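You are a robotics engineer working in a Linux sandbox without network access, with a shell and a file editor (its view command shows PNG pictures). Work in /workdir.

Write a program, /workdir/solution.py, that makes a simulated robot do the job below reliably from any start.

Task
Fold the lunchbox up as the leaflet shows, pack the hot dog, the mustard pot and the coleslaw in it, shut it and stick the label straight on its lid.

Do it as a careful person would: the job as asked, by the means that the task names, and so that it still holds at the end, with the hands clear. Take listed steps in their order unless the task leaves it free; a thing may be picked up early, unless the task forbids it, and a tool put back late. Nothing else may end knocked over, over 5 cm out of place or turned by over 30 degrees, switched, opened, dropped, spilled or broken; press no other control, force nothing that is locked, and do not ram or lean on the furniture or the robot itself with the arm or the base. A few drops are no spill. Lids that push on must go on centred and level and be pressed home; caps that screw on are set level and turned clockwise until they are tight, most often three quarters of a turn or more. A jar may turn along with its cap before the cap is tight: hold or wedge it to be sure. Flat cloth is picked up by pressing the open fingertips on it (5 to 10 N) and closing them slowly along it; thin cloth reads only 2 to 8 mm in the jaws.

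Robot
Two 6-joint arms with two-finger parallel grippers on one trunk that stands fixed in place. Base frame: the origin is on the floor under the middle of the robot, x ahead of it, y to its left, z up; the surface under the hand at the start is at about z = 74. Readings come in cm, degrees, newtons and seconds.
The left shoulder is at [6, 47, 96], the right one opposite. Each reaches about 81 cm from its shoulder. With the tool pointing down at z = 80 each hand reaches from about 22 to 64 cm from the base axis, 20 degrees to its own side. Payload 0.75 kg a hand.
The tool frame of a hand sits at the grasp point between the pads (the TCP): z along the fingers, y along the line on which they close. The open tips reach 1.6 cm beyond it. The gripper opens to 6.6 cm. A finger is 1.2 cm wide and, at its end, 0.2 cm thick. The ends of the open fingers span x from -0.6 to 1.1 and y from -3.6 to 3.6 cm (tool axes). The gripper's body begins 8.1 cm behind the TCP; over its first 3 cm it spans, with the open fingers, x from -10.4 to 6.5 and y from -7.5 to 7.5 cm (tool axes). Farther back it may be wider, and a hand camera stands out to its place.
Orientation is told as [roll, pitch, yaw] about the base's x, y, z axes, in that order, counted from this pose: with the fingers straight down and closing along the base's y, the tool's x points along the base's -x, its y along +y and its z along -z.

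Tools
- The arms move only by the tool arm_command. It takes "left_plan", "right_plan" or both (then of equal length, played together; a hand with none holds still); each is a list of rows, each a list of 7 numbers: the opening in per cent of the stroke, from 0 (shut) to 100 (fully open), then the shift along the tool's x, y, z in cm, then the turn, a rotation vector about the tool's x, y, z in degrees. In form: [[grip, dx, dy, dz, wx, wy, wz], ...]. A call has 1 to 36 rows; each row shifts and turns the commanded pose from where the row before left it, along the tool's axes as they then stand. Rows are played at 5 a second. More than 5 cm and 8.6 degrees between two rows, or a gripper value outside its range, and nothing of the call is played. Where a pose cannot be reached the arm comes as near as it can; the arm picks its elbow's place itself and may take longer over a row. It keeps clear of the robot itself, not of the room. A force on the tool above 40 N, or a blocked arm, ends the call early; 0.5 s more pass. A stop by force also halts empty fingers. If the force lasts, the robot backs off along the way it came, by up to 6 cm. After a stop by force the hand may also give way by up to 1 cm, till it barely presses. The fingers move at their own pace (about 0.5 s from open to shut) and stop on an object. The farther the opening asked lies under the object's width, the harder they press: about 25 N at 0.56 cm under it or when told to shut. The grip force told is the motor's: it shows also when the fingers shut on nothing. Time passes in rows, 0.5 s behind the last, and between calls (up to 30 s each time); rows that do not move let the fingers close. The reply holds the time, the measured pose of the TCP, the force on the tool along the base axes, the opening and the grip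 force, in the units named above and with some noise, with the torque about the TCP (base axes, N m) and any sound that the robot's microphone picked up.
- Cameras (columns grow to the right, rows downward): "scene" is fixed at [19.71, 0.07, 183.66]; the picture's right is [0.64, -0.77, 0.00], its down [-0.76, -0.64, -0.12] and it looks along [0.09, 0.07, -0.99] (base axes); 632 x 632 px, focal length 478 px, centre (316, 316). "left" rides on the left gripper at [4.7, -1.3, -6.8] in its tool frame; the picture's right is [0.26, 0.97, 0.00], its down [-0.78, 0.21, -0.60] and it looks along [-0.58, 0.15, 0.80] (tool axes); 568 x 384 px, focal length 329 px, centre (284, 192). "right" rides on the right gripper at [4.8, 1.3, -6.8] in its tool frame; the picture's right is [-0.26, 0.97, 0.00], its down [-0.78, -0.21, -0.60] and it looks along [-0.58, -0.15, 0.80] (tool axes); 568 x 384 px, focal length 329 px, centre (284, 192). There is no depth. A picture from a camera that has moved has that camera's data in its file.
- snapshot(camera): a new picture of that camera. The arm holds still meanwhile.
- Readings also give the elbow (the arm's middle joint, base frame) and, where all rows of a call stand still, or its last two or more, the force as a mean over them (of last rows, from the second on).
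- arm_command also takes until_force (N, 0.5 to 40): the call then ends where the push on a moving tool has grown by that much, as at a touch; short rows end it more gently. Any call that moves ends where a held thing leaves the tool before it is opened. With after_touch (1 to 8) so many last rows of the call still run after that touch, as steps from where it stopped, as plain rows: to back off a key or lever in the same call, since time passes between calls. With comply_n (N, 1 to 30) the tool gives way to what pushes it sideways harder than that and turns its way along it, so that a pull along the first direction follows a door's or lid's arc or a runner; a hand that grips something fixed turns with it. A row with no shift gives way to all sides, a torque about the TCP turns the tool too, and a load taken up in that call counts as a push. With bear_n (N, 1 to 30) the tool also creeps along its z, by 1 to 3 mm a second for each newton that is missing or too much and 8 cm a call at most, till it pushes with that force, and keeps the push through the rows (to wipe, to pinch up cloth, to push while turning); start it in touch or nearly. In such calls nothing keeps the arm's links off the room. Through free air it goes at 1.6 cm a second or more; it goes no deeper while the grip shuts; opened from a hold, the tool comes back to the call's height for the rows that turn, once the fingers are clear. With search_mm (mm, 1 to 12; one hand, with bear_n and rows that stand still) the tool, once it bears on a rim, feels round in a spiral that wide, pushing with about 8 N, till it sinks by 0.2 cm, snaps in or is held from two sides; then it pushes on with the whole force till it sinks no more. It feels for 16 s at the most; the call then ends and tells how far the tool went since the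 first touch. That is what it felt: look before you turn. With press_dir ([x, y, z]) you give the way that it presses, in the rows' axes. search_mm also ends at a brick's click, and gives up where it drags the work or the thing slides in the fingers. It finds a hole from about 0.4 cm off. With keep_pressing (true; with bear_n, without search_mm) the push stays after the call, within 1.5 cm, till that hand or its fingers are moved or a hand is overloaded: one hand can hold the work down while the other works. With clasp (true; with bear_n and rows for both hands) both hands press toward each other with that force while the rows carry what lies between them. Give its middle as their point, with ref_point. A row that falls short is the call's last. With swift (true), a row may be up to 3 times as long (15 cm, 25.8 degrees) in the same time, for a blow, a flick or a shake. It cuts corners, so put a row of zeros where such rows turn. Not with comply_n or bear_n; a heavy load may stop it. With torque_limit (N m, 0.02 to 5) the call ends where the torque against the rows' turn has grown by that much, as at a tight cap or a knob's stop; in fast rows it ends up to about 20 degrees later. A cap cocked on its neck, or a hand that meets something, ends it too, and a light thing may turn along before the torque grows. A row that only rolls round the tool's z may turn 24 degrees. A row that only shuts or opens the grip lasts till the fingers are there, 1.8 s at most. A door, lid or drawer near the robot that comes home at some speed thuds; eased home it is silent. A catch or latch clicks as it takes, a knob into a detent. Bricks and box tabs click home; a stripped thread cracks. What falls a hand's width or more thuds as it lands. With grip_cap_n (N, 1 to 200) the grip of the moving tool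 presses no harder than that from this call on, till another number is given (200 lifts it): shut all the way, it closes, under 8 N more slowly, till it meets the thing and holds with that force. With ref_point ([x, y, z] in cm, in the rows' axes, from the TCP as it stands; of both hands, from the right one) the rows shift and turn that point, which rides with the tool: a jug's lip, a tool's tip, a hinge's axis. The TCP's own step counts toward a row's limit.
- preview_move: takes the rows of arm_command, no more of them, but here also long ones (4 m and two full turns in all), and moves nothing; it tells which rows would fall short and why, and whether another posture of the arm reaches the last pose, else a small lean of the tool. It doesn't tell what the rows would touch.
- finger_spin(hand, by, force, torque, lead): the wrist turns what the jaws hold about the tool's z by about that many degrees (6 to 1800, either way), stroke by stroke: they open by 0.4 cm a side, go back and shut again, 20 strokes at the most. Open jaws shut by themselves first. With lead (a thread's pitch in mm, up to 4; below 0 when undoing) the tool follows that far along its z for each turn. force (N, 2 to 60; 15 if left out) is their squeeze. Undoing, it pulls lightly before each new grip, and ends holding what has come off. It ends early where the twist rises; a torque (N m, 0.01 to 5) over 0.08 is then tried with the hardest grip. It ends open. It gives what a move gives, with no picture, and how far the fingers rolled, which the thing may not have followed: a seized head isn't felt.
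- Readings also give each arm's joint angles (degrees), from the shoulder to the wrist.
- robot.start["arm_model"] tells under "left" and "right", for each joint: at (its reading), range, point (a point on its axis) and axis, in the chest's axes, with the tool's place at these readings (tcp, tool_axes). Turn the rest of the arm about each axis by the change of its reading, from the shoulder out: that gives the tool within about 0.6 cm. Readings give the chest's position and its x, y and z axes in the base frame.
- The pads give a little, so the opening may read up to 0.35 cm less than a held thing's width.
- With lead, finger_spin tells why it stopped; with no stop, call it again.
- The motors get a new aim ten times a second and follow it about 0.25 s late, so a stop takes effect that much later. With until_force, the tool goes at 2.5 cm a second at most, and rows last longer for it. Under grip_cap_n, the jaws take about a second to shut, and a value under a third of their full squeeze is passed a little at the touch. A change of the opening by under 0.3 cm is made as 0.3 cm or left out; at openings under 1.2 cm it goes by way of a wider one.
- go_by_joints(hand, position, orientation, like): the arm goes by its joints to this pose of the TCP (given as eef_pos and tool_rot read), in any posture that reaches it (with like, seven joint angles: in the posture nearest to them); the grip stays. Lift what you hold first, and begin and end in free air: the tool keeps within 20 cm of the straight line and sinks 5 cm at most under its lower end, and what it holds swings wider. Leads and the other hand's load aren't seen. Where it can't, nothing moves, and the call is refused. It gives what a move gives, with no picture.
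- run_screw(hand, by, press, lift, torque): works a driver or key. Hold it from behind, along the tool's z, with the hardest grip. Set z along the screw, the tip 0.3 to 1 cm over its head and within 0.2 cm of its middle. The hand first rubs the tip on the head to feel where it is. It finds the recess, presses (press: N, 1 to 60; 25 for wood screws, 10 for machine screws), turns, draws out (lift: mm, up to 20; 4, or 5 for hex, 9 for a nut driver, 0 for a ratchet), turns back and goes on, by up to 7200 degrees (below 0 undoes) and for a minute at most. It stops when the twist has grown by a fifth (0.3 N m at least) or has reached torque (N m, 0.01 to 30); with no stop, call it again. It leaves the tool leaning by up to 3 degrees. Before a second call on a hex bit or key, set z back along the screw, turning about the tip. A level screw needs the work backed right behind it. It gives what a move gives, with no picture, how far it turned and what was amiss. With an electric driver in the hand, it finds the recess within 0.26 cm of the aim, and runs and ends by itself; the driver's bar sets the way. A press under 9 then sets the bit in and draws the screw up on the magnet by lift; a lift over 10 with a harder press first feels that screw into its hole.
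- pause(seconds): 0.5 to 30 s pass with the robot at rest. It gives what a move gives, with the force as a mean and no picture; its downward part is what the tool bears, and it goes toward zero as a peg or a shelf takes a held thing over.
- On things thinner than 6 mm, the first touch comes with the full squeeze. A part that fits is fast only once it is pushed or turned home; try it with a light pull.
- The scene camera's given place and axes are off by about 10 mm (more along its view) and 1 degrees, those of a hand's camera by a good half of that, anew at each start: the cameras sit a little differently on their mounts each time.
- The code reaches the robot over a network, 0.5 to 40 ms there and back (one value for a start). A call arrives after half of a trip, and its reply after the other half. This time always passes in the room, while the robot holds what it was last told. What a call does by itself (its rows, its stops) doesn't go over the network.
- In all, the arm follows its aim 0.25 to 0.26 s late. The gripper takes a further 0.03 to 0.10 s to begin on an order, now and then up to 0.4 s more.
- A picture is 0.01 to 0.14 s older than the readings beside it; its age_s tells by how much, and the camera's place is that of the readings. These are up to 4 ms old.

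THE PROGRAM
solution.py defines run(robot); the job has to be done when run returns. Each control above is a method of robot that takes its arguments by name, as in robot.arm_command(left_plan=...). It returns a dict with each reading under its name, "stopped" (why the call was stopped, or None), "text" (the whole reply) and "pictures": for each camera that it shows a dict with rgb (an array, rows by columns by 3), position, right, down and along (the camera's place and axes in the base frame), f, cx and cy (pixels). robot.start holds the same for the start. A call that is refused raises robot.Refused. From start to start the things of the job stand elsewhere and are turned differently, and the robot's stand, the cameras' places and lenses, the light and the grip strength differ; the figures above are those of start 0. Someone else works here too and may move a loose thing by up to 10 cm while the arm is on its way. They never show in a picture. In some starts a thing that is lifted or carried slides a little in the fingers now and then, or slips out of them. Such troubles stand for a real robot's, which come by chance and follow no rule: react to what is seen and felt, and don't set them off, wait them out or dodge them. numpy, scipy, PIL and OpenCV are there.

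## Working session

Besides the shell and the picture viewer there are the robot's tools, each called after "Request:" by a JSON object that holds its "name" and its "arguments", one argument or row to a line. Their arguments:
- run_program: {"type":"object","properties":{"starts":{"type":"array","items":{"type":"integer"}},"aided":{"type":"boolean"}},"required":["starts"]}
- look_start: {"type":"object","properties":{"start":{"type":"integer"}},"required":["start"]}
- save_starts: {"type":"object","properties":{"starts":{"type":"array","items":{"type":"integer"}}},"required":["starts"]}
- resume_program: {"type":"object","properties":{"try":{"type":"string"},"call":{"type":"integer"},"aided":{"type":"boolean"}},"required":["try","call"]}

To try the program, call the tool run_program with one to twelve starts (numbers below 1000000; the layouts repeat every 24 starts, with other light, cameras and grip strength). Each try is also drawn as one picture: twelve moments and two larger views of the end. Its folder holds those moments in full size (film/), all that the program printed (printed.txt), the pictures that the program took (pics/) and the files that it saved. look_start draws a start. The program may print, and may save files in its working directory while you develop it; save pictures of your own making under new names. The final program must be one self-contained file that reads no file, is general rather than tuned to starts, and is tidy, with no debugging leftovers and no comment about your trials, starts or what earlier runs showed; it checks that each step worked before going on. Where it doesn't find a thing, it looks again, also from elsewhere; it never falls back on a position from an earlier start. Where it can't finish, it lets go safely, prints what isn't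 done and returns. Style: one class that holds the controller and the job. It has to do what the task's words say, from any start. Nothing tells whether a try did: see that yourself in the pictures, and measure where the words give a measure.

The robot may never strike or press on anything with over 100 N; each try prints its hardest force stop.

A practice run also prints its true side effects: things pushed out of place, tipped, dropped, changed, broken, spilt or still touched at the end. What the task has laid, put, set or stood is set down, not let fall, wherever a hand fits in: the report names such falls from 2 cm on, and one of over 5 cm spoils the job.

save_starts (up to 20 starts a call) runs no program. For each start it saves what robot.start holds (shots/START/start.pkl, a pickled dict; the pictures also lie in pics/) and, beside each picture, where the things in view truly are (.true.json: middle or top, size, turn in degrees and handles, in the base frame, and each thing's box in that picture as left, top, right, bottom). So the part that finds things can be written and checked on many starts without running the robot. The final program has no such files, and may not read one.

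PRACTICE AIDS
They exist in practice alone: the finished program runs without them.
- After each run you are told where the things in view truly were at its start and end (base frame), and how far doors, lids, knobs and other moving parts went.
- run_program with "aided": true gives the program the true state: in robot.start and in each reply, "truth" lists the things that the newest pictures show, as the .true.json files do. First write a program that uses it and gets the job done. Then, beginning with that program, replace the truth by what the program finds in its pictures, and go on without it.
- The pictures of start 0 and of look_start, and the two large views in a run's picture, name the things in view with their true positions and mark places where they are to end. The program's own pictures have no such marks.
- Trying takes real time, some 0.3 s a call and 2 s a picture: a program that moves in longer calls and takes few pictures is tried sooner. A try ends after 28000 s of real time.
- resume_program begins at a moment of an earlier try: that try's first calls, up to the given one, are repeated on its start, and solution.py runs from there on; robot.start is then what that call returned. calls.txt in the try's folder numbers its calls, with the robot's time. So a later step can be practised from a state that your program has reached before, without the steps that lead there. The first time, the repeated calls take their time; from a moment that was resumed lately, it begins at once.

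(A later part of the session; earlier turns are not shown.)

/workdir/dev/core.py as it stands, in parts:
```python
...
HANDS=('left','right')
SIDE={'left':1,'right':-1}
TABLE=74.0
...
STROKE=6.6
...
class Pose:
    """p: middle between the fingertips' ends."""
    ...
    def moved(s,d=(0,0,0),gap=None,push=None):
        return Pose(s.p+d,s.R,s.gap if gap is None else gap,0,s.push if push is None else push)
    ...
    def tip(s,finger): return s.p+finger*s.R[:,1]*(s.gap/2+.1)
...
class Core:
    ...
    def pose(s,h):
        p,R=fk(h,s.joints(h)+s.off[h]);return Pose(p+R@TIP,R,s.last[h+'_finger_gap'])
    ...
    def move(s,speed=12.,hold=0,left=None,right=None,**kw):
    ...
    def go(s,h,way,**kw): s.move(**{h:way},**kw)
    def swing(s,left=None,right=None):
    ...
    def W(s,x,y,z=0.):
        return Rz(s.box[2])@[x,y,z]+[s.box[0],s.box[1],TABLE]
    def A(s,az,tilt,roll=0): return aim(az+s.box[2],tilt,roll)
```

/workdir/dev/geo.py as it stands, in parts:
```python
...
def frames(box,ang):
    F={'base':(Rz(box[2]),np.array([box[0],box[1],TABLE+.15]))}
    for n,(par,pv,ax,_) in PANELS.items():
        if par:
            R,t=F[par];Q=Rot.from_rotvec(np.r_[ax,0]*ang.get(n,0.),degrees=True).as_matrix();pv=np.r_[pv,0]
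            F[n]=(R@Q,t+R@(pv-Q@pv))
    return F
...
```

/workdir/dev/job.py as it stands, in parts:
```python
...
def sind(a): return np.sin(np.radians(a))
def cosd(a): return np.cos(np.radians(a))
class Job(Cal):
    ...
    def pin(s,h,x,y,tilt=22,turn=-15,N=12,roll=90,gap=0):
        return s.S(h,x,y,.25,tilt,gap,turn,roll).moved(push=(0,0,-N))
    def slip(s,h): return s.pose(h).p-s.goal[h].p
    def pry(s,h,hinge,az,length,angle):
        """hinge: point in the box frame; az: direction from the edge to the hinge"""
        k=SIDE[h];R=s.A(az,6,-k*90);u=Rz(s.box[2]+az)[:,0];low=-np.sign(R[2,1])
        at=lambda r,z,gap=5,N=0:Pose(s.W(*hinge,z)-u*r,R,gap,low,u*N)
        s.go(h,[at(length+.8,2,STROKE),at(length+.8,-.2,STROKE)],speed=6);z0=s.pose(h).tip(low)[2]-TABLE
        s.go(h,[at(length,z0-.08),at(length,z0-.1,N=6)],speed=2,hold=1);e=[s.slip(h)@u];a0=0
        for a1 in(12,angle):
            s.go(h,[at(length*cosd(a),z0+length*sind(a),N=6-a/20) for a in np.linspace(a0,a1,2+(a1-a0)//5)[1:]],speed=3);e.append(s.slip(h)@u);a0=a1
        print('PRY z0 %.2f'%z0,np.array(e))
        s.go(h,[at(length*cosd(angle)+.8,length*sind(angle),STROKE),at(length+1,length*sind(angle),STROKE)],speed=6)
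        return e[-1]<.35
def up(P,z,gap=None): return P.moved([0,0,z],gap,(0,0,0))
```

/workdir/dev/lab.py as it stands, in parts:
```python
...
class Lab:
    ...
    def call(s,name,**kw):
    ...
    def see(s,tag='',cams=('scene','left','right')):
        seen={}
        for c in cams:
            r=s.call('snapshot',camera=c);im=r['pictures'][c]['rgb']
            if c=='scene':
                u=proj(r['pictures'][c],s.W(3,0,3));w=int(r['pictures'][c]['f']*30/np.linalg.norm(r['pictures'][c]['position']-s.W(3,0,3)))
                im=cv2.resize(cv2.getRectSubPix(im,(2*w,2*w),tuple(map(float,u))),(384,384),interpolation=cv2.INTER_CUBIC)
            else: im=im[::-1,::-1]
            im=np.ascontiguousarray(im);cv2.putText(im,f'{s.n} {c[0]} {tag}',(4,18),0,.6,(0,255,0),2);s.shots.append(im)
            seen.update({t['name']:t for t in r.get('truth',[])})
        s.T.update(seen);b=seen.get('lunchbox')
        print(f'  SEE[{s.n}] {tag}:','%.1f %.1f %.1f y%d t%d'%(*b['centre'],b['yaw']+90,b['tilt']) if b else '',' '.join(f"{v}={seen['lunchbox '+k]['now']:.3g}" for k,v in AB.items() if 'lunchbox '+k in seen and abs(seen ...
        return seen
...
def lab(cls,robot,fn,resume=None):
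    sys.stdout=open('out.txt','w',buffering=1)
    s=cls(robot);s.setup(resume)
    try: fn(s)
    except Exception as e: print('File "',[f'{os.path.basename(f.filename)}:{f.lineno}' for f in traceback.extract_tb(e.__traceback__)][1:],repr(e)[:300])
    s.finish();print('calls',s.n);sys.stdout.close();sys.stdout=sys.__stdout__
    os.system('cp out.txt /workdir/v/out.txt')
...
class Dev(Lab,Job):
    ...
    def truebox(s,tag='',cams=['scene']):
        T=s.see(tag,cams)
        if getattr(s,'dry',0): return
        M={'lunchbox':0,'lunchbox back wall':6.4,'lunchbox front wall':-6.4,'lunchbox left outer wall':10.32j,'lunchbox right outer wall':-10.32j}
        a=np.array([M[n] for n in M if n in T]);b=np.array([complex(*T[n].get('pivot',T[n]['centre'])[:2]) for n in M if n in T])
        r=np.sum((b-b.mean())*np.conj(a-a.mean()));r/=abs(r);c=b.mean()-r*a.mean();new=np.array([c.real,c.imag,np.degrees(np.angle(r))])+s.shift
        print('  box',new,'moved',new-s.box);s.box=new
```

```bash
cd /workdir; python3 - <<'E'
s=open('dev/job.py').read()
i=s.index('    def pry(');j=s.index('def up(')
s=s[:i]+'''    def pry(s,h,hinge,az,length,start,end,R=None,leave=True):
        """hinge: point in the box frame; az: direction from the edge to the hinge"""
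        R=s.A(az,6,-SIDE[h]*90) if R is None else R;u=Rz(s.box[2]+az)[:,0];low=-np.sign(R[:,1]@u)
        at=lambda r,z,gap=5,N=0:Pose(s.W(*hinge,z)-u*r,R,gap,low,u*N);r0=length*cosd(start)
        s.go(h,[at(r0+.8,2,STROKE),at(r0+.8,-.2,STROKE)],speed=6);z0=s.pose(h).tip(low)[2]-TABLE
        s.go(h,[at(r0,z0-.08),at(r0,z0-.1,N=6)],speed=2,hold=1);e=[s.slip(h)@u]
        rise=lambda a:z0+length*(sind(a)-sind(start))
        s.go(h,[at(length*cosd(a),rise(a),N=np.interp(a,[25,70],[6,1])) for a in np.linspace(start,end,2+(end-start)//6)[1:]],speed=3.5);e.append(s.slip(h)@u)
        print('PRY z0 %.2f'%z0,np.array(e))
        if leave: s.go(h,[at(length*cosd(end)+.8,rise(end),STROKE),at(length+1,rise(end),STROKE)],speed=6)
        return at
'''+s[j:]
open('dev/job.py','w').write(s)
s=open('dev/lab.py').read()
s=s.replace("""        s.T.update(seen);b=""","""        for w in('back','front'):
            if f'lunchbox {w} wall' not in seen:
                for n in HANDS:
                    e=seen.get(f'lunchbox {n} {w} ear')
                    if e and abs(e['now'])<5: print(f'  ({w}~{np.degrees(np.arcsin(min(1,(e["centre"][2]-74.15)/3.02))):.0f})',end='');break
        s.T.update(seen);b=""").replace("['now'])>.15","['now'])>1.5")
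open('dev/lab.py','w').write(s)
E
cat > solution.py <<'E'
import sys; sys.path.insert(0,'/workdir/dev')
from lab import *
def exp(s):
    h,o='left','right'
    def wing(t,b,d=1.3,gap=0,low=0):
        R,p=frames(s.box,{'B':t,'lW':b})['lW'];return Pose(R@[20+.21*d,9.2+d,-.25*low]+p,R@aim(-102,90,90),gap,-low)
    s.go(h,wing(143,0),speed=6);s.call('pause',seconds=12);s.see('hold',['scene'])
    s.go(h,[wing(t,-8) for t in range(130,69,-10)],speed=10)
    s.go(h,[wing(70,0,gap=5),wing(70,0,8,5)],speed=6);s.truebox('free',['scene',o])
    R=s.A(0,6,90);Q=s.pin(o,-2,8,40,turn=0,N=15)
    s.swing(left=Pose(s.W(-6,22,12),R,6.6),right=up(s.goal[o],1.5))
    s.move(left=Pose(s.W(-10.3,6,3),R,6.6),right=[up(Q,1.5),up(Q,0),Q])
    s.pry(h,(-6.4,6),0,6.3,0,22,R);s.see('p1',['scene']);s.shots.pop()
    s.pry(h,(-6.4,6),0,6.3,5,48,R);s.see('p2',['scene'])
    assert getattr(s,'dry',0) or s.T['lunchbox front wall']['now']>10
    at=s.pry(h,(-6.4,6),0,6.3,18,90,R,False)
    arc=lambda t:at(4.4*cosd(t)+.2*sind(t),4.4*sind(t)+.15-.2*cosd(t))
    s.go(h,arc(105),speed=4);s.see('105',['scene'])
    Q2=s.pin(o,-2,18,30,turn=0,N=15);s.go(o,[up(Q,.6),up(Q2,.6),Q2],speed=8)
    s.go(h,[arc(120),arc(132),arc(142)],speed=4);s.call('pause',seconds=12);s.see('140',['scene',o])
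    s.go(h,[arc(120),arc(100),at(3,4.4),at(3,8)],speed=5);s.truebox('free',['scene',o])
def run(robot): lab(Dev,robot,exp,('030_start5',80))
E
python3 dev/dry.py 5
```

```text
  CLEAR[91] left/rail/plate=0.4 left/f-1/plate=0.5
  CLEAR[92] left/rail/plate=0.4
  CLEAR[93] left/rail/plate=0.5
  CLEAR[96] left/rail/plate=0.4 left/f-1/plate=0.5
  CLEAR[97] left/rail/plate=0.4
  CLEAR[98] left/rail/plate=0.6
  CLEAR[101] left/rail/plate=0.7 left/f-1/plate=0.8
  CLEAR[102] left/rail/plate=0.7
  CLEAR[103] left/rail/plate=0.9
dry ok, 46 s, calls 113
```

```bash
cd /workdir; python3 - <<'E'
s=open('solution.py').read()
s=s.replace("""    s.go(h,[wing(t,-8) for t in range(130,69,-10)],speed=10)
""","""    s.go(h,[wing(t,-8) for t in range(130,99,-10)],speed=10)
    s.box+=[4,0,4];s.move(left=wing(100,-8),right=s.pin(o,-3,16,45,turn=-10,N=6),speed=4)
    s.go(h,[wing(t,-8) for t in (90,80,70)],speed=10)
""")
open('solution.py','w').write(s)
E
python3 dev/dry.py 5
```

```text
dry ok, 48 s, calls 115
```

Request:
{"name": "resume_program", "arguments": {
  "try": "030_start5",
  "call": 80,
  "aided": true
}}

```text
start 5: the program ran to its end; ended at 187 s after 22 calls; force stops 0; side effects: lunch box is still touched; picture: runs/031_start5/film.png
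truly, at the start (base frame, cm): lunchbox middle [28.4, 3.4, 74.1], turned -85.0 degrees; hot dog middle [28.0, 33.9, 75.8], turned -180.0 degrees; lunchbox inside top [28.8, 3.4, 74.3], turned -85.0 degrees; mustard pot middle [44.0, 47.1, 75.3], turned 131.0 degrees; coleslaw middle [42.8, 35.3, 75.7], turned 57.0 degrees; label middle [31.0, -33.8, 81.5], turned -111.0 degrees; lunchbox right outer wall middle [29.6, -10.1, 74.1], turned to 0.0 degrees (shut 90.0, open 0.0); lunchbox front wall middle [18.9, 2.6, 74.1], turned to 0.0 degrees (shut 90.0, open 0.0); lunchbox back wall middle [37.9, 4.2, 74.1], turned to -0.0 degrees (shut 90.0, open 0.0); lunchbox right wall top middle [29.9, -13.5, 74.1], turned to 0.0 degrees (shut 90.0, open 0.0); lunchbox right front ear middle [20.1, -10.2, 74.1], turned to -0.0 degrees (shut 90.0, open 0.0); lunchbox right back ear middle [38.9, -8.6, 74.1], turned to 0.0 degrees (shut 90.0, open 0.0); lunchbox left inner wall middle [26.6, 23.7, 74.1], turned to 0.0 degrees (shut 90.0, open 0.0); lunchbox right inner wall middle [30.2, -16.9, 74.1], turned to 0.0 degrees (shut 90.0, open 0.0); lunchbox left back ear middle [36.7, 17.0, 74.1], turned to 0.0 degrees (shut 90.0, open 0.0); lunchbox left wall top middle [26.9, 20.3, 74.1], turned to 0.0 degrees (shut 90.0, open 0.0)
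truly, at the end (base frame, cm): lunchbox middle [41.7, 6.8, 74.1], turned -92.0 degrees; hot dog middle [30.2, 44.8, 75.8], turned -180.0 degrees; lunchbox inside top [42.1, 6.8, 74.3], turned -92.0 degrees; mustard pot middle [44.0, 47.1, 75.3], turned 131.0 degrees; coleslaw middle [52.2, 44.5, 75.7], turned 58.0 degrees; label middle [31.0, -33.8, 81.5], turned -111.0 degrees; lunchbox right outer wall middle [41.3, -6.7, 74.2], turned to 0.1 degrees (shut 90.0, open 0.0); lunchbox front wall middle [32.2, 7.1, 74.2], turned to 0.3 degrees (shut 90.0, open 0.0); lunchbox right wall top middle [41.2, -10.1, 74.2], turned to 1.0 degrees (shut 90.0, open 0.0); lunchbox right front ear middle [31.9, -5.8, 74.2], turned to 0.9 degrees (shut 90.0, open 0.0); lunchbox right back ear middle [48.7, -6.2, 77.0], turned to -1.1 degrees (shut 90.0, open 0.0); lunchbox right inner wall middle [41.1, -13.6, 74.2], turned to 0.0 degrees (shut 90.0, open 0.0); lunchbox back wall middle [49.1, 6.6, 77.2], turned to 72.1 degrees (shut 90.0, open 0.0); lunchbox left outer wall middle [42.1, 20.3, 74.2], turned to 0.0 degrees (shut 90.0, open 0.0); lunchbox right lid wing middle [51.9, -5.0, 86.1], turned to -1.4 degrees (shut 90.0, open 0.0); lunchbox left wall top middle [42.1, 23.8, 74.2], turned to 0.1 degrees (shut 90.0, open 0.0)
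truly, parts that move: lunchbox right outer wall turns from 90 (shut) to 0 (open) degrees: 0 at the start, -0.1 to 2.5 on the way, 0.1 at the end; lunchbox front wall turns from 90 (shut) to 0 (open) degrees: 0 at the start, 0 to 1.2 on the way, 0.3 at the end; lunchbox back wall turns from 90 (shut) to 0 (open) degrees: -0 at the start, -0 to 81.6 on the way, 72.1 at the end; lunchbox right wall top turns from 90 (shut) to 0 (open) degrees: 0 at the start, 0 to 1.1 on the way, 1 at the end; lunchbox right front ear turns from 90 (shut) to 0 (open) degrees: -0 at the start, -0 to 2.1 on the way, 0.9 at the end; lunchbox right back ear turns from 90 (shut) to 0 (open) degrees: 0 at the start, -5.7 to 0.8 on the way, -1.1 at the end; lunchbox left inner wall turns from 90 (shut) to 0 (open) degrees: 0 at the start, 0 to 0 on the way, -0 at the end; lunchbox right inner wall turns from 90 (shut) to 0 (open) degrees: 0 at the start, 0 to 0 on the way, 0 at the end
```

```bash
cd /workdir; cat v/out.txt
```

```text
[81] 139.9 L(-4.7 10.2 8.9) e(-0 -3 4) F(4 -3 7) g0.2
  (front~1)  SEE[83] hold: 37.1 6.7 74.2 y-2 t0 lBE=-5.7 rBE=-5.7
[84] 155.6 L(4.2 10.7 14.0) e(0 2 1) F(-10 5 6) g0.2
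[85] 157.7 L(4.4 10.6 13.8) e(2 1 -0) F(-8 4 4) g0.2 R(-3.7 -15.6 0.3) e(-7 4 1) F(-12 -5 15) g0.0
[86] 160.0 L(11.4 10.6 13.1) e(1 1 0) F(-13 2 6) g0.2
[87] 162.2 L(11.5 17.1 14.4) e(-2 -1 -1) F(1 -1 -6) g5.0
  (back~71)  SEE[89] free: 41.3 6.8 74.2 y-1 t0 
  box [41.26  7.03 -1.  ] moved [ 0.41 -0.11 -0.91]
[90] 170.1 L(-5.9 20.1 10.2) e(0 -1 1) F(12 -4 -3) g6.6 R(-3.2 -16.1 1.8) e(-0 -2 0) F(4 3 -8) g0.0
[91] 172.7 L(-6.0 21.9 12.0) e(-0 -1 0) F(9 -6 -1) g6.6 R(-3.2 -16.1 1.8) e(-0 -2 0) F(4 3 -7) g0.0
[92] 175.8 L(-10.2 5.7 3.0) e(1 -3 -0) F(-5 10 1) g6.6 R(-2.0 -7.8 0.3) e(-0 2 0) F(-6 -7 20) g0.0
[93] 177.0 L(-9.9 5.7 0.5) e(2 -3 3) F(1 -2 14) g6.6
[94] 178.3 L(-9.8 6.0 0.5) e(3 -0 2) F(-5 3 -4) g5.1
[95] 179.9 L(-8.9 5.8 3.0) e(7 -2 3) F(-2 3 -7) g5.0
PRY z0 0.09 [0.27 0.71]
[96] 181.0 L(-10.3 5.8 3.0) e(0 -2 1) F(7 -10 -4) g6.6
  SEE[97] p1: 41.6 6.8 74.1 y-1 t0 B=72.1
[98] 182.2 L(-10.2 6.0 0.5) e(-1 0 3) F(-7 7 15) g6.6
[99] 183.6 L(-9.8 6.2 0.4) e(3 2 1) F(-2 1 -5) g5.0
[100] 185.7 L(-7.6 6.0 4.7) e(4 -0 2) F(-2 2 -7) g5.0
PRY z0 0.12 [0.29 0.41]
[101] 187.0 L(-10.3 5.9 4.7) e(1 -1 1) F(7 -9 -6) g6.6
  SEE[102] p2: 41.7 6.8 74.1 y-2 t0 B=72.1
File " ['solution.py:17'] AssertionError()
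calls 102
```

View /workdir/v/see.png

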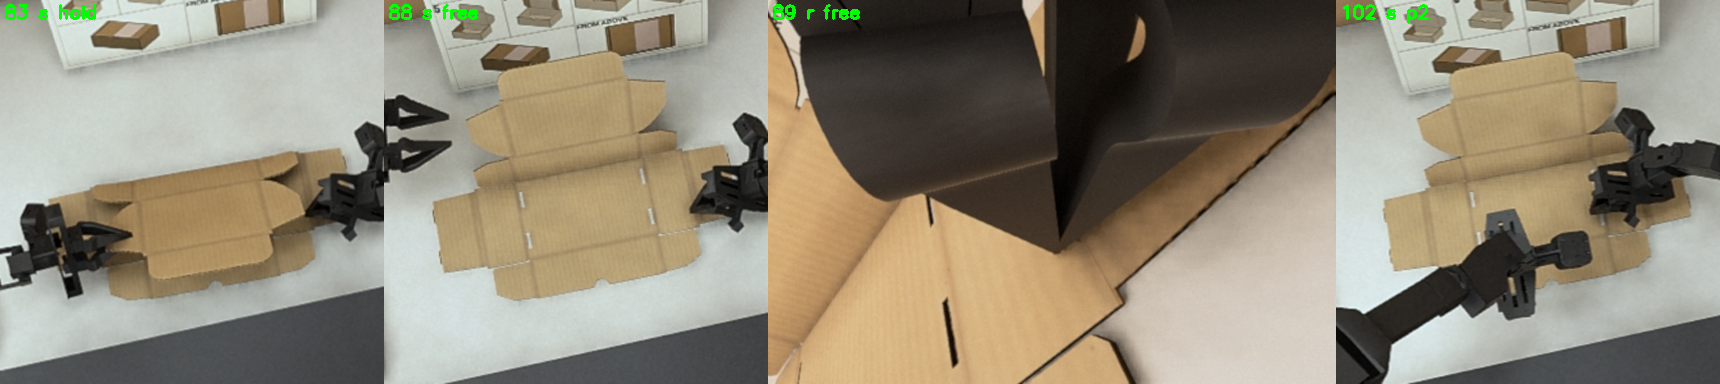

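```bash
cd /workdir; python3 - <<'E'
s=open('dev/job.py').read()
i=s.index('    def pry(');j=s.index('def up(')
s=s[:i]+'''    def pry(s,h,hinge,az,length,start,end,R=None,leave=True):
        """hinge: point in the box frame; az: direction from the edge to the hinge"""
        R=s.A(az,7,-SIDE[h]*90) if R is None else R;u=Rz(s.box[2]+az)[:,0];low=-np.sign(R[:,1]@u)
        at=lambda r,z,gap=3.6:Pose(s.W(*hinge,z)-u*r,R,gap,low);r0=length*cosd(start)
        s.go(h,[at(r0+.8,2,STROKE),at(r0+.8,-.35,STROKE)],speed=6);z0=s.pose(h).tip(low)[2]-TABLE
        s.go(h,s.goal[h].moved(gap=3.6));e=[s.slip(h)@u]
        rise=lambda a:-.17+length*(sind(a)-sind(start))
        s.go(h,[at(length*cosd(a)-np.interp(a,[25,70],[.7,.1]),rise(a)) for a in np.linspace(start,end,2+(end-start)//6)[1:]],speed=3.5);e.append(s.slip(h)@u)
        print('PRY z0 %.2f'%z0,np.array(e))
        if leave: s.go(h,[at(length*cosd(end)+.8,rise(end),STROKE),at(length+1,rise(end),STROKE)],speed=6)
        return at
'''+s[j:]
open('dev/job.py','w').write(s)
s=open('solution.py').read()
i=s.index("    def wing");j=s.index("    s.pry(")
s=s[:i]+"    R=s.A(0,7,90);Q=s.goal[o];s.truebox();s.shots.pop()\n"+s[j:]
s=s.replace("('030_start5',80)","('031_start5',92)")
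open('solution.py','w').write(s)
E
python3 dev/dry.py 5
```

```text
dry ok, 22 s, calls 116
```

Request:
{"name": "resume_program", "arguments": {
  "try": "031_start5",
  "call": 92,
  "aided": true
}}

```text
start 5: the program ran to its end; ended at 186 s after 11 calls; force stops 0; side effects: lunch box is still touched; picture: runs/032_start5/film.png
truly, at the start (base frame, cm): lunchbox middle [28.4, 3.4, 74.1], turned -85.0 degrees; hot dog middle [28.0, 33.9, 75.8], turned -180.0 degrees; lunchbox inside top [28.8, 3.4, 74.3], turned -85.0 degrees; mustard pot middle [44.0, 47.1, 75.3], turned 131.0 degrees; coleslaw middle [42.8, 35.3, 75.7], turned 57.0 degrees; label middle [31.0, -33.8, 81.5], turned -111.0 degrees; lunchbox right outer wall middle [29.6, -10.1, 74.1], turned to 0.0 degrees (shut 90.0, open 0.0); lunchbox front wall middle [18.9, 2.6, 74.1], turned to 0.0 degrees (shut 90.0, open 0.0); lunchbox back wall middle [37.9, 4.2, 74.1], turned to -0.0 degrees (shut 90.0, open 0.0); lunchbox right wall top middle [29.9, -13.5, 74.1], turned to 0.0 degrees (shut 90.0, open 0.0); lunchbox right front ear middle [20.1, -10.2, 74.1], turned to -0.0 degrees (shut 90.0, open 0.0); lunchbox right back ear middle [38.9, -8.6, 74.1], turned to 0.0 degrees (shut 90.0, open 0.0); lunchbox left inner wall middle [26.6, 23.7, 74.1], turned to 0.0 degrees (shut 90.0, open 0.0); lunchbox right inner wall middle [30.2, -16.9, 74.1], turned to 0.0 degrees (shut 90.0, open 0.0); lunchbox left back ear middle [36.7, 17.0, 74.1], turned to 0.0 degrees (shut 90.0, open 0.0); lunchbox left wall top middle [26.9, 20.3, 74.1], turned to 0.0 degrees (shut 90.0, open 0.0)
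truly, at the end (base frame, cm): lunchbox middle [41.9, 6.8, 74.1], turned -93.0 degrees; hot dog middle [30.2, 44.8, 75.8], turned -180.0 degrees; lunchbox inside top [42.3, 6.7, 74.3], turned -93.0 degrees; mustard pot middle [44.0, 47.1, 75.3], turned 131.0 degrees; coleslaw middle [52.2, 44.5, 75.7], turned 58.0 degrees; label middle [31.0, -33.8, 81.5], turned -111.0 degrees; lunchbox right outer wall middle [41.2, -6.7, 74.2], turned to 0.1 degrees (shut 90.0, open 0.0); lunchbox front wall middle [32.4, 7.3, 74.1], turned to 0.0 degrees (shut 90.0, open 0.0); lunchbox right wall top middle [41.1, -10.2, 74.2], turned to 1.0 degrees (shut 90.0, open 0.0); lunchbox right front ear middle [31.9, -5.6, 74.2], turned to 0.9 degrees (shut 90.0, open 0.0); lunchbox left front ear middle [33.2, 20.1, 74.2], turned to 0.2 degrees (shut 90.0, open 0.0); lunchbox right back ear middle [48.6, -6.5, 77.0], turned to -1.1 degrees (shut 90.0, open 0.0); lunchbox right inner wall middle [40.9, -13.6, 74.2], turned to 0.0 degrees (shut 90.0, open 0.0); lunchbox back wall middle [49.3, 6.4, 77.2], turned to 72.0 degrees (shut 90.0, open 0.0); lunchbox left outer wall middle [42.7, 20.2, 74.2], turned to 0.0 degrees (shut 90.0, open 0.0); lunchbox right lid wing middle [51.8, -5.3, 86.1], turned to -1.4 degrees (shut 90.0, open 0.0)
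truly, parts that move: lunchbox right outer wall turns from 90 (shut) to 0 (open) degrees: 0 at the start, -0.1 to 0.2 on the way, 0.1 at the end; lunchbox front wall turns from 90 (shut) to 0 (open) degrees: 0 at the start, 0 to 1.2 on the way, 0 at the end; lunchbox back wall turns from 90 (shut) to 0 (open) degrees: -0 at the start, -0 to 72.3 on the way, 72 at the end; lunchbox right wall top turns from 90 (shut) to 0 (open) degrees: 0 at the start, 0 to 1.1 on the way, 1 at the end; lunchbox right front ear turns from 90 (shut) to 0 (open) degrees: -0 at the start, -0 to 0.9 on the way, 0.9 at the end; lunchbox right back ear turns from 90 (shut) to 0 (open) degrees: 0 at the start, -5.7 to 0.2 on the way, -1.1 at the end; lunchbox left inner wall turns from 90 (shut) to 0 (open) degrees: 0 at the start, 0 to 0 on the way, -0 at the end; lunchbox right inner wall turns from 90 (shut) to 0 (open) degrees: 0 at the start, 0 to 0 on the way, 0 at the end
```

```bash
cd /workdir; cat v/out.txt
```

```text
  SEE[93] : 41.5 6.8 74.1 y-1 t0 B=72.1
  box [41.47  7.09 -0.7 ] moved [0.22 0.06 0.3 ]
[94] 177.0 L(-10.2 5.8 0.5) e(-1 -2 4) F(1 -1 20) g6.6
[95] 178.7 L(-11.4 5.8 0.3) e(-13 -2 2) F(-14 8 26) g4.0
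[96] 180.0 L(-9.6 5.8 2.5) e(1 -2 0) F(-2 2 -7) g3.6
PRY z0 0.09 [-1.29  0.06]
[97] 181.0 L(-10.3 5.8 2.7) e(1 -2 1) F(8 -9 -5) g6.6
  SEE[98] p1: 41.7 6.8 74.1 y-2 t0 B=72
[99] 182.2 L(-10.0 5.7 0.5) e(1 -2 5) F(-2 1 16) g6.6
[100] 183.1 L(-10.5 5.8 0.3) e(-4 -2 2) F(-10 8 13) g3.8
[101] 185.2 L(-8.3 5.9 4.3) e(-0 -1 1) F(-3 3 -7) g3.6
PRY z0 0.10 [-0.41 -0.01]
[102] 186.4 L(-10.3 6.0 4.4) e(0 -0 1) F(7 -10 -4) g6.6
  SEE[103] p2: 41.9 6.8 74.1 y-3 t0 B=72
File " ['solution.py:8'] AssertionError()
calls 103
```

View /workdir/v/see.png

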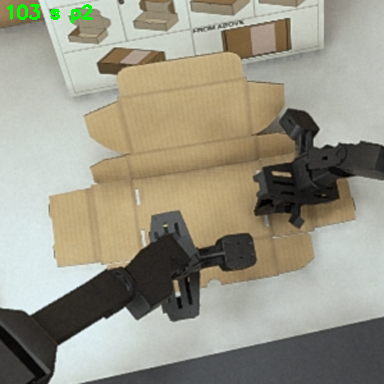

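```bash
cd /workdir; cp solution.py /tmp/front.py; cat > solution.py <<'E'
import sys; sys.path.insert(0,'/workdir/dev')
from lab import *
def exp(s):
    h,o='left','right';R=s.A(0,7,90);s.truebox();s.shots.pop()
    u=Rz(s.box[2])[:,0];low=-np.sign(R[:,1]@u);hinge=(-6.4,6)
    at=lambda r,z,gap=3.6:Pose(s.W(*hinge,z)-u*r,R,gap,low)
    def Z(tag):
        T=s.see(tag,[h]);im=s.shots.pop();s.shots.append(cv2.resize(im[170:300,280:440],None,fx=2.5,fy=2.5,interpolation=cv2.INTER_CUBIC));print('   tip',(s.pose(h).tip(low)-s.W(0,0))@Rz(s.box[2]),T.get('lunchbox front wall',{}).get('now'))
    s.go(h,[at(7.1,2,STROKE),at(7.1,-.15,STROKE)],speed=6);Z('land')
    s.go(h,s.goal[h].moved(gap=3.6));Z('closed')
    for z in(.1,.3,.6,1.0,1.5,2.2):
        s.go(h,at(np.sqrt(6.3**2-z*z)-.8,z),speed=2);Z(str(z))
def run(robot): lab(Dev,robot,exp,('031_start5',92))
E
python3 dev/dry.py 5
```

```text
dry ok, 7 s, calls 109
```

Request:
{"name": "resume_program", "arguments": {
  "try": "031_start5",
  "call": 92,
  "aided": true
}}

```text
start 5: the program ran to its end; ended at 183 s after 17 calls; force stops 0; side effects: lunch box is still touched; picture: runs/033_start5/film.png
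truly, at the start (base frame, cm): lunchbox middle [28.4, 3.4, 74.1], turned -85.0 degrees; hot dog middle [28.0, 33.9, 75.8], turned -180.0 degrees; lunchbox inside top [28.8, 3.4, 74.3], turned -85.0 degrees; mustard pot middle [44.0, 47.1, 75.3], turned 131.0 degrees; coleslaw middle [42.8, 35.3, 75.7], turned 57.0 degrees; label middle [31.0, -33.8, 81.5], turned -111.0 degrees; lunchbox right outer wall middle [29.6, -10.1, 74.1], turned to 0.0 degrees (shut 90.0, open 0.0); lunchbox front wall middle [18.9, 2.6, 74.1], turned to 0.0 degrees (shut 90.0, open 0.0); lunchbox back wall middle [37.9, 4.2, 74.1], turned to -0.0 degrees (shut 90.0, open 0.0); lunchbox right wall top middle [29.9, -13.5, 74.1], turned to 0.0 degrees (shut 90.0, open 0.0); lunchbox right front ear middle [20.1, -10.2, 74.1], turned to -0.0 degrees (shut 90.0, open 0.0); lunchbox right back ear middle [38.9, -8.6, 74.1], turned to 0.0 degrees (shut 90.0, open 0.0); lunchbox left inner wall middle [26.6, 23.7, 74.1], turned to 0.0 degrees (shut 90.0, open 0.0); lunchbox right inner wall middle [30.2, -16.9, 74.1], turned to 0.0 degrees (shut 90.0, open 0.0); lunchbox left back ear middle [36.7, 17.0, 74.1], turned to 0.0 degrees (shut 90.0, open 0.0); lunchbox left wall top middle [26.9, 20.3, 74.1], turned to 0.0 degrees (shut 90.0, open 0.0)
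truly, at the end (base frame, cm): lunchbox middle [41.9, 6.7, 74.1], turned -93.0 degrees; hot dog middle [30.2, 44.8, 75.8], turned -180.0 degrees; lunchbox inside top [42.3, 6.7, 74.3], turned -93.0 degrees; mustard pot middle [44.0, 47.1, 75.3], turned 131.0 degrees; coleslaw middle [52.2, 44.5, 75.7], turned 58.0 degrees; label middle [31.0, -33.8, 81.5], turned -111.0 degrees; lunchbox right outer wall middle [41.3, -6.8, 74.2], turned to 0.1 degrees (shut 90.0, open 0.0); lunchbox front wall middle [32.4, 7.2, 74.2], turned to 1.2 degrees (shut 90.0, open 0.0); lunchbox right wall top middle [41.1, -10.2, 74.2], turned to 1.0 degrees (shut 90.0, open 0.0); lunchbox right front ear middle [31.9, -5.7, 74.3], turned to 0.9 degrees (shut 90.0, open 0.0); lunchbox right back ear middle [48.7, -6.5, 77.0], turned to -1.1 degrees (shut 90.0, open 0.0); lunchbox right inner wall middle [40.9, -13.7, 74.2], turned to 0.0 degrees (shut 90.0, open 0.0); lunchbox back wall middle [49.3, 6.4, 77.2], turned to 72.0 degrees (shut 90.0, open 0.0); lunchbox left outer wall middle [42.5, 20.2, 74.2], turned to 0.0 degrees (shut 90.0, open 0.0); lunchbox left wall top middle [42.7, 23.7, 74.2], turned to 0.1 degrees (shut 90.0, open 0.0); lunchbox right lid wing middle [51.9, -5.3, 86.1], turned to -1.4 degrees (shut 90.0, open 0.0)
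truly, parts that move: lunchbox right outer wall turns from 90 (shut) to 0 (open) degrees: 0 at the start, 0 to 0.1 on the way, 0.1 at the end; lunchbox front wall turns from 90 (shut) to 0 (open) degrees: 0 at the start, 0 to 1.4 on the way, 1.2 at the end; lunchbox back wall turns from 90 (shut) to 0 (open) degrees: -0 at the start, -0 to 72.1 on the way, 72 at the end; lunchbox right wall top turns from 90 (shut) to 0 (open) degrees: 0 at the start, 0 to 1.1 on the way, 1 at the end; lunchbox right front ear turns from 90 (shut) to 0 (open) degrees: -0 at the start, -0 to 0.9 on the way, 0.9 at the end; lunchbox right back ear turns from 90 (shut) to 0 (open) degrees: 0 at the start, -1.1 to 0 on the way, -1.1 at the end; lunchbox left inner wall turns from 90 (shut) to 0 (open) degrees: 0 at the start, 0 to 0 on the way, 0 at the end; lunchbox right inner wall turns from 90 (shut) to 0 (open) degrees: 0 at the start, 0 to 0 on the way, 0 at the end
```

```bash
cd /workdir; cat v/out.txt
```

```text
  SEE[93] : 41.5 6.8 74.1 y-1 t0 B=72.1
  box [41.47  7.09 -0.7 ] moved [0.22 0.06 0.3 ]
[94] 177.0 L(-10.2 5.8 0.5) e(-1 -1 2) F(2 -3 14) g6.6
  SEE[95] land: 41.5 6.8 74.1 y-1 t0 B=72.1
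   tip [-13.57   5.88   0.1 ] 0.2
[96] 178.0 L(-10.9 5.8 0.3) e(-7 -2 1) F(-7 2 12) g3.8
  SEE[97] closed: 41.5 6.8 74.1 y-1 t0 B=72.1
   tip [-12.82   5.82   0.12] 0.2
[98] 178.8 L(-10.8 5.8 0.3) e(-8 -2 -0) F(-15 13 7) g3.7
  SEE[99] 0.1: 41.6 6.8 74.1 y-1 t0 B=72.1
   tip [-12.73   5.84   0.11] 0.3
[100] 179.6 L(-10.5 6.0 0.4) e(-5 -0 -2) F(-5 1 -7) g3.7
  SEE[101] 0.3: 41.8 6.8 74.1 y-2 t0 B=72.1
   tip [-12.4    5.98   0.14] 0.5
[102] 180.4 L(-10.4 6.0 0.5) e(-4 0 -4) F(-3 1 -8) g3.7
  SEE[103] 0.6: 41.8 6.8 74.1 y-2 t0 B=72.1
   tip [-12.35   6.04   0.26] 1.4
[104] 181.3 L(-10.0 5.7 1.3) e(-1 -3 1) F(-1 2 -6) g3.6
  SEE[105] 1.0: 41.9 6.7 74.1 y-3 t0 B=72
   tip [-11.87   5.75   1.09] 1.3
[106] 182.3 L(-9.9 5.8 1.8) e(-0 -2 1) F(-2 1 -8) g3.6
  SEE[107] 1.5: 41.9 6.7 74.1 y-3 t0 B=72
   tip [-11.74   5.84   1.58] 1.2
[108] 183.3 L(-9.6 5.8 2.5) e(0 -2 1) F(-3 2 -7) g3.6
  SEE[109] 2.2: 41.9 6.7 74.1 y-3 t0 B=72
   tip [-11.49   5.78   2.28] 1.2
calls 109
```

View /workdir/v/see.png

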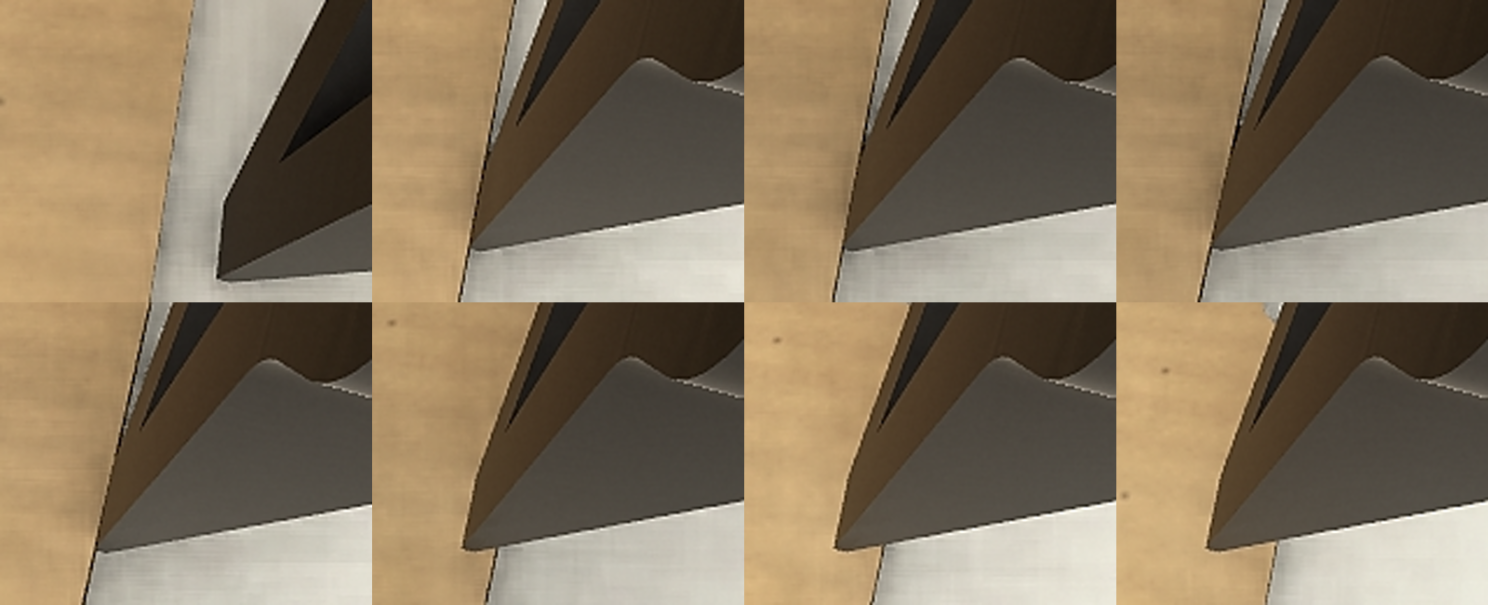

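```bash
cd /workdir; python3 - <<'E'
s=open('dev/job.py').read()
i=s.index('    def pry(');j=s.index('def up(')
s=s[:i]+'''    def pry(s,h,hinge,az,length,angles,R=None,leave=True):
        """hinge: point in the box frame; az: direction from the edge to the hinge"""
        R=s.A(az,7,-SIDE[h]*90) if R is None else R;u=Rz(s.box[2]+az)[:,0];low=-np.sign(R[:,1]@u)
        at=lambda r,z,gap=3.8:Pose(s.W(*hinge,z)-u*r,R,gap,low);start=angles[0];r0=length*cosd(start)
        s.go(h,[at(r0+.8,2,STROKE),at(r0+.8,-.2,STROKE)],speed=6);z0=s.pose(h).tip(low)[2]-TABLE
        s.go(h,s.goal[h].moved(gap=3.8));bite=.6;e=[]
        rise=lambda a:z0+.15+length*(sind(a)-sind(start))
        for a0,a1 in zip([start]+angles,angles):
            s.go(h,[at(length*cosd(a)-bite,rise(a)) for a in np.linspace(a0,a1,3)[1:]],speed=3.5);e.append(-s.slip(h)@u)
            if e[-1]<.1 and 0<a1<45: break
            bite+=np.interp(a1,[20,60],[.65,0])-e[-1]
        print('PRY z0 %.2f bite %.2f'%(z0,bite),np.array(e))
        if leave: s.go(h,[at(length*cosd(a1)+.8,rise(a1),STROKE),at(length+1,rise(a1),STROKE)],speed=6)
        return at
'''+s[j:]
open('dev/job.py','w').write(s)
E
cat > solution.py <<'E'
import sys; sys.path.insert(0,'/workdir/dev')
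from lab import *
def exp(s):
    h,o='left','right'
    R=s.A(0,7,-90);Q=s.pin(o,-2,5.5,42,turn=0,N=22)
    s.swing(left=Pose(s.W(-9,22,12),R,6.6),right=up(s.goal[o],1.5))
    s.move(left=Pose(s.W(-10.3,3,3),R,6.6),right=[up(Q,1.5),up(Q,0),Q]);s.truebox();s.shots.pop()
    s.pry(h,(-6.4,3),0,6.3,[0,7,16,28,42],R);s.truebox('p1')
    assert getattr(s,'dry',0) or s.T['lunchbox front wall']['now']>10
    at=s.pry(h,(-6.4,3),0,6.3,[16,30,45,60,75,90],R,False)
    arc=lambda t:at(4.6*cosd(t)+.2*sind(t),4.6*sind(t)+.15-.2*cosd(t))
    s.go(h,arc(105),speed=4);s.see('105',['scene'])
    Q2=s.pin(o,-2,18,30,turn=0,N=15);s.go(o,[up(Q,.6),up(Q2,.6),Q2],speed=8)
    s.go(h,[arc(120),arc(132),arc(142)],speed=4);s.call('pause',seconds=12);s.see('140',['scene'])
    s.go(h,[arc(120),arc(100),at(3,4.4),at(3,8)],speed=5);s.truebox('free')
def run(robot): lab(Dev,robot,exp,('031_start5',89))
E
python3 dev/dry.py 5
```

```text
dry ok, 27 s, calls 109
```

Request:
{"name": "resume_program", "arguments": {
  "try": "031_start5",
  "call": 89,
  "aided": true
}}

```text
start 5: the program ran to its end; ended at 177 s after 10 calls; force stops 0; side effects: lunch box is still touched; picture: runs/034_start5/film.png
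truly, at the start (base frame, cm): lunchbox middle [28.4, 3.4, 74.1], turned -85.0 degrees; hot dog middle [28.0, 33.9, 75.8], turned -180.0 degrees; lunchbox inside top [28.8, 3.4, 74.3], turned -85.0 degrees; mustard pot middle [44.0, 47.1, 75.3], turned 131.0 degrees; coleslaw middle [42.8, 35.3, 75.7], turned 57.0 degrees; label middle [31.0, -33.8, 81.5], turned -111.0 degrees; lunchbox right outer wall middle [29.6, -10.1, 74.1], turned to 0.0 degrees (shut 90.0, open 0.0); lunchbox front wall middle [18.9, 2.6, 74.1], turned to 0.0 degrees (shut 90.0, open 0.0); lunchbox back wall middle [37.9, 4.2, 74.1], turned to -0.0 degrees (shut 90.0, open 0.0); lunchbox right wall top middle [29.9, -13.5, 74.1], turned to 0.0 degrees (shut 90.0, open 0.0); lunchbox right front ear middle [20.1, -10.2, 74.1], turned to -0.0 degrees (shut 90.0, open 0.0); lunchbox right back ear middle [38.9, -8.6, 74.1], turned to 0.0 degrees (shut 90.0, open 0.0); lunchbox left inner wall middle [26.6, 23.7, 74.1], turned to 0.0 degrees (shut 90.0, open 0.0); lunchbox right inner wall middle [30.2, -16.9, 74.1], turned to 0.0 degrees (shut 90.0, open 0.0); lunchbox left back ear middle [36.7, 17.0, 74.1], turned to 0.0 degrees (shut 90.0, open 0.0); lunchbox left wall top middle [26.9, 20.3, 74.1], turned to 0.0 degrees (shut 90.0, open 0.0)
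truly, at the end (base frame, cm): lunchbox middle [41.5, 6.8, 74.1], turned -91.0 degrees; hot dog middle [30.2, 44.8, 75.8], turned -180.0 degrees; lunchbox inside top [41.9, 6.8, 74.3], turned -91.0 degrees; mustard pot middle [44.0, 47.1, 75.3], turned 131.0 degrees; coleslaw middle [52.2, 44.5, 75.7], turned 58.0 degrees; label middle [31.0, -33.8, 81.5], turned -111.0 degrees; lunchbox front wall middle [32.0, 7.0, 74.2], turned to 0.5 degrees (shut 90.0, open 0.0); lunchbox right outer wall middle [41.3, -6.7, 74.2], turned to 0.3 degrees (shut 90.0, open 0.0); lunchbox right front ear middle [31.9, -5.9, 74.2], turned to 0.9 degrees (shut 90.0, open 0.0); lunchbox left front ear middle [32.4, 19.8, 74.2], turned to 0.2 degrees (shut 90.0, open 0.0); lunchbox right wall top middle [41.2, -10.2, 74.2], turned to 1.0 degrees (shut 90.0, open 0.0); lunchbox right back ear middle [48.7, -6.2, 77.0], turned to -1.1 degrees (shut 90.0, open 0.0); lunchbox back wall middle [48.9, 6.6, 77.2], turned to 72.1 degrees (shut 90.0, open 0.0); lunchbox right inner wall middle [41.1, -13.6, 74.3], turned to 0.0 degrees (shut 90.0, open 0.0); lunchbox left outer wall middle [41.8, 20.3, 74.2], turned to 0.2 degrees (shut 90.0, open 0.0); lunchbox right lid wing middle [51.8, -5.0, 86.1], turned to -1.4 degrees (shut 90.0, open 0.0)
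truly, parts that move: lunchbox right outer wall turns from 90 (shut) to 0 (open) degrees: 0 at the start, -0.1 to 0.3 on the way, 0.3 at the end; lunchbox front wall turns from 90 (shut) to 0 (open) degrees: 0 at the start, 0 to 4.7 on the way, 0.5 at the end; lunchbox back wall turns from 90 (shut) to 0 (open) degrees: -0 at the start, -0 to 72.3 on the way, 72.1 at the end; lunchbox right wall top turns from 90 (shut) to 0 (open) degrees: 0 at the start, 0 to 1.1 on the way, 1 at the end; lunchbox right front ear turns from 90 (shut) to 0 (open) degrees: -0 at the start, -0 to 0.9 on the way, 0.9 at the end; lunchbox right back ear turns from 90 (shut) to 0 (open) degrees: 0 at the start, -5.7 to 0.2 on the way, -1.1 at the end; lunchbox left inner wall turns from 90 (shut) to 0 (open) degrees: 0 at the start, 0 to 0 on the way, -0 at the end; lunchbox right inner wall turns from 90 (shut) to 0 (open) degrees: 0 at the start, 0 to 0 on the way, 0 at the end
```

```bash
cd /workdir; cat v/out.txt
```

```text
[90] 167.7 L(-9.0 21.8 12.1) e(0 -2 1) F(8 -7 -1) g6.6 R(-3.2 -16.1 1.8) e(-0 -2 0) F(6 4 -8) g0.0
[91] 171.3 L(-10.4 2.9 3.1) e(-1 -1 1) F(-6 10 2) g6.6 R(-2.0 -5.4 0.3) e(-0 1 1) F(-5 -9 27) g0.0
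  SEE[92] : 41.4 6.8 74.1 y-1 t0 B=72.1
  box [41.35  7.03 -0.38] moved [ 0.1  -0.    0.62]
[93] 172.5 L(-10.1 2.8 0.6) e(0 -2 3) F(-1 0 12) g6.6
[94] 173.5 L(-10.6 2.7 0.4) e(-5 -2 2) F(-5 1 13) g4.0
[95] 174.4 L(-10.6 3.0 0.4) e(-5 -0 -1) F(-2 -3 -9) g3.9
[96] 175.4 L(-10.5 3.0 0.9) e(-6 0 -4) F(-6 3 -9) g3.9
[97] 176.3 L(-9.6 2.8 2.3) e(0 -2 1) F(-3 3 -7) g3.8
PRY z0 0.13 bite 0.80 [ 0.5   0.6  -0.04]
[98] 177.3 L(-10.3 2.9 2.5) e(-0 -1 1) F(7 -10 -4) g6.6
  SEE[99] p1: 41.5 6.8 74.1 y-1 t0 B=72.1
  box [41.45  7.03 -1.02] moved [ 0.1  -0.   -0.65]
File " ['solution.py:9'] AssertionError()
calls 99
```

View /workdir/v/see.png

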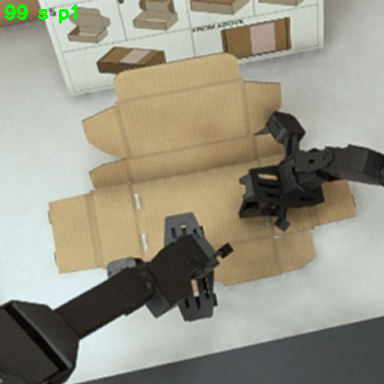

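```bash
cd /workdir; python3 - <<'E'
s=open('dev/job.py').read()
s=s.replace("bite+=np.interp(a1,[20,60],[.65,0])-e[-1]","bite+=np.interp(a1,[20,60],[1.2,0])-e[-1]\n            s.see('',['scene']);s.shots.pop()")
open('dev/job.py','w').write(s)
s=open('solution.py').read()
i=s.index("    s.swing");j=s.index("    s.pry(")
s=s[:i]+s[j:]
s=s.replace("('031_start5',89)","('034_start5',92)").replace("[0,7,16,28,42]","[0,1,6,11,16,22,30,42]")
open('solution.py','w').write(s)
E
python3 dev/dry.py 5
```

```text
dry ok, 19 s, calls 110
```

Request:
{"name": "resume_program", "arguments": {
  "try": "034_start5",
  "call": 92,
  "aided": true
}}

```text
start 5: the program ran to its end; ended at 180 s after 15 calls; force stops 0; side effects: lunch box is still touched; picture: runs/035_start5/film.png
truly, at the start (base frame, cm): lunchbox middle [28.4, 3.4, 74.1], turned -85.0 degrees; hot dog middle [28.0, 33.9, 75.8], turned -180.0 degrees; lunchbox inside top [28.8, 3.4, 74.3], turned -85.0 degrees; mustard pot middle [44.0, 47.1, 75.3], turned 131.0 degrees; coleslaw middle [42.8, 35.3, 75.7], turned 57.0 degrees; label middle [31.0, -33.8, 81.5], turned -111.0 degrees; lunchbox right outer wall middle [29.6, -10.1, 74.1], turned to 0.0 degrees (shut 90.0, open 0.0); lunchbox front wall middle [18.9, 2.6, 74.1], turned to 0.0 degrees (shut 90.0, open 0.0); lunchbox back wall middle [37.9, 4.2, 74.1], turned to -0.0 degrees (shut 90.0, open 0.0); lunchbox right wall top middle [29.9, -13.5, 74.1], turned to 0.0 degrees (shut 90.0, open 0.0); lunchbox right front ear middle [20.1, -10.2, 74.1], turned to -0.0 degrees (shut 90.0, open 0.0); lunchbox right back ear middle [38.9, -8.6, 74.1], turned to 0.0 degrees (shut 90.0, open 0.0); lunchbox left inner wall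 middle [26.6, 23.7, 74.1], turned to 0.0 degrees (shut 90.0, open 0.0); lunchbox right inner wall middle [30.2, -16.9, 74.1], turned to 0.0 degrees (shut 90.0, open 0.0); lunchbox left back ear middle [36.7, 17.0, 74.1], turned to 0.0 degrees (shut 90.0, open 0.0); lunchbox left wall top middle [26.9, 20.3, 74.1], turned to 0.0 degrees (shut 90.0, open 0.0)
truly, at the end (base frame, cm): lunchbox middle [41.9, 6.7, 74.1], turned -92.0 degrees; hot dog middle [30.2, 44.8, 75.8], turned -180.0 degrees; lunchbox inside top [42.3, 6.6, 74.3], turned -92.0 degrees; mustard pot middle [44.0, 47.1, 75.3], turned 131.0 degrees; coleslaw middle [52.2, 44.5, 75.7], turned 58.0 degrees; label middle [31.0, -33.8, 81.5], turned -111.0 degrees; lunchbox front wall middle [32.4, 7.0, 74.1], turned to 0.0 degrees (shut 90.0, open 0.0); lunchbox right outer wall middle [41.4, -6.8, 74.2], turned to 0.1 degrees (shut 90.0, open 0.0); lunchbox right front ear middle [32.0, -5.8, 74.2], turned to 0.9 degrees (shut 90.0, open 0.0); lunchbox right wall top middle [41.2, -10.3, 74.2], turned to 1.0 degrees (shut 90.0, open 0.0); lunchbox left front ear middle [33.0, 19.9, 74.2], turned to 0.2 degrees (shut 90.0, open 0.0); lunchbox right back ear middle [48.8, -6.5, 77.0], turned to -1.1 degrees (shut 90.0, open 0.0); lunchbox back wall middle [49.3, 6.4, 77.2], turned to 72.0 degrees (shut 90.0, open 0.0); lunchbox right inner wall middle [41.1, -13.7, 74.2], turned to 0.0 degrees (shut 90.0, open 0.0); lunchbox left outer wall middle [42.4, 20.2, 74.2], turned to 0.2 degrees (shut 90.0, open 0.0); lunchbox right lid wing middle [51.9, -5.3, 86.1], turned to -1.4 degrees (shut 90.0, open 0.0)
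truly, parts that move: lunchbox right outer wall turns from 90 (shut) to 0 (open) degrees: 0 at the start, -0.1 to 0.1 on the way, 0.1 at the end; lunchbox front wall turns from 90 (shut) to 0 (open) degrees: 0 at the start, 0 to 10.2 on the way, 0 at the end; lunchbox back wall turns from 90 (shut) to 0 (open) degrees: -0 at the start, -0 to 72.1 on the way, 72 at the end; lunchbox right wall top turns from 90 (shut) to 0 (open) degrees: 0 at the start, 0 to 1.1 on the way, 1 at the end; lunchbox right front ear turns from 90 (shut) to 0 (open) degrees: -0 at the start, -0 to 0.9 on the way, 0.9 at the end; lunchbox right back ear turns from 90 (shut) to 0 (open) degrees: 0 at the start, -1.1 to 0 on the way, -1.1 at the end; lunchbox left inner wall turns from 90 (shut) to 0 (open) degrees: 0 at the start, 0 to 0 on the way, -0 at the end; lunchbox right inner wall turns from 90 (shut) to 0 (open) degrees: 0 at the start, 0 to 0 on the way, 0 at the end
```

```bash
cd /workdir; cat v/out.txt
```

```text
[93] 172.6 L(-10.2 3.1 0.5) e(-1 1 3) F(-4 5 13) g6.6
[94] 173.5 L(-10.6 3.0 0.4) e(-5 0 2) F(-12 10 13) g4.0
[95] 174.4 L(-10.6 3.1 0.4) e(-5 1 -1) F(-3 -1 -7) g3.9
  SEE[96] : 41.4 6.8 74.1 y-1 t0 B=72.1
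[97] 175.4 L(-10.4 3.1 0.5) e(-10 1 -1) F(-17 17 1) g4.0
  SEE[98] : 41.6 6.7 74.1 y-1 t0 B=72
[99] 176.4 L(-10.3 3.1 0.6) e(-11 1 -6) F(-12 8 -8) g4.0
  SEE[100] : 41.7 6.7 74.1 y-2 t0 F=2.4 B=72
[101] 177.4 L(-10.2 3.2 1.0) e(-12 2 -8) F(-10 6 -8) g4.0
  SEE[102] : 41.8 6.7 74.1 y-2 t0 F=5.7 B=72
[103] 178.4 L(-10.0 3.2 1.5) e(-12 2 -8) F(-10 5 -10) g4.0
  SEE[104] : 41.8 6.7 74.1 y-2 t0 F=10.2 B=72
[105] 179.4 L(-8.7 3.0 3.0) e(-1 -0 1) F(-1 2 -5) g3.8
PRY z0 0.13 bite 1.64 [0.53 0.96 1.08 1.19 1.2  0.09]
[106] 180.3 L(-10.3 2.9 3.1) e(0 -1 1) F(7 -11 -4) g6.6
  SEE[107] p1: 41.9 6.7 74.1 y-2 t0 B=72
  box [41.85  6.93 -2.07] moved [ 0.5 -0.1 -1.7]
File " ['solution.py:7'] AssertionError()
calls 107
```

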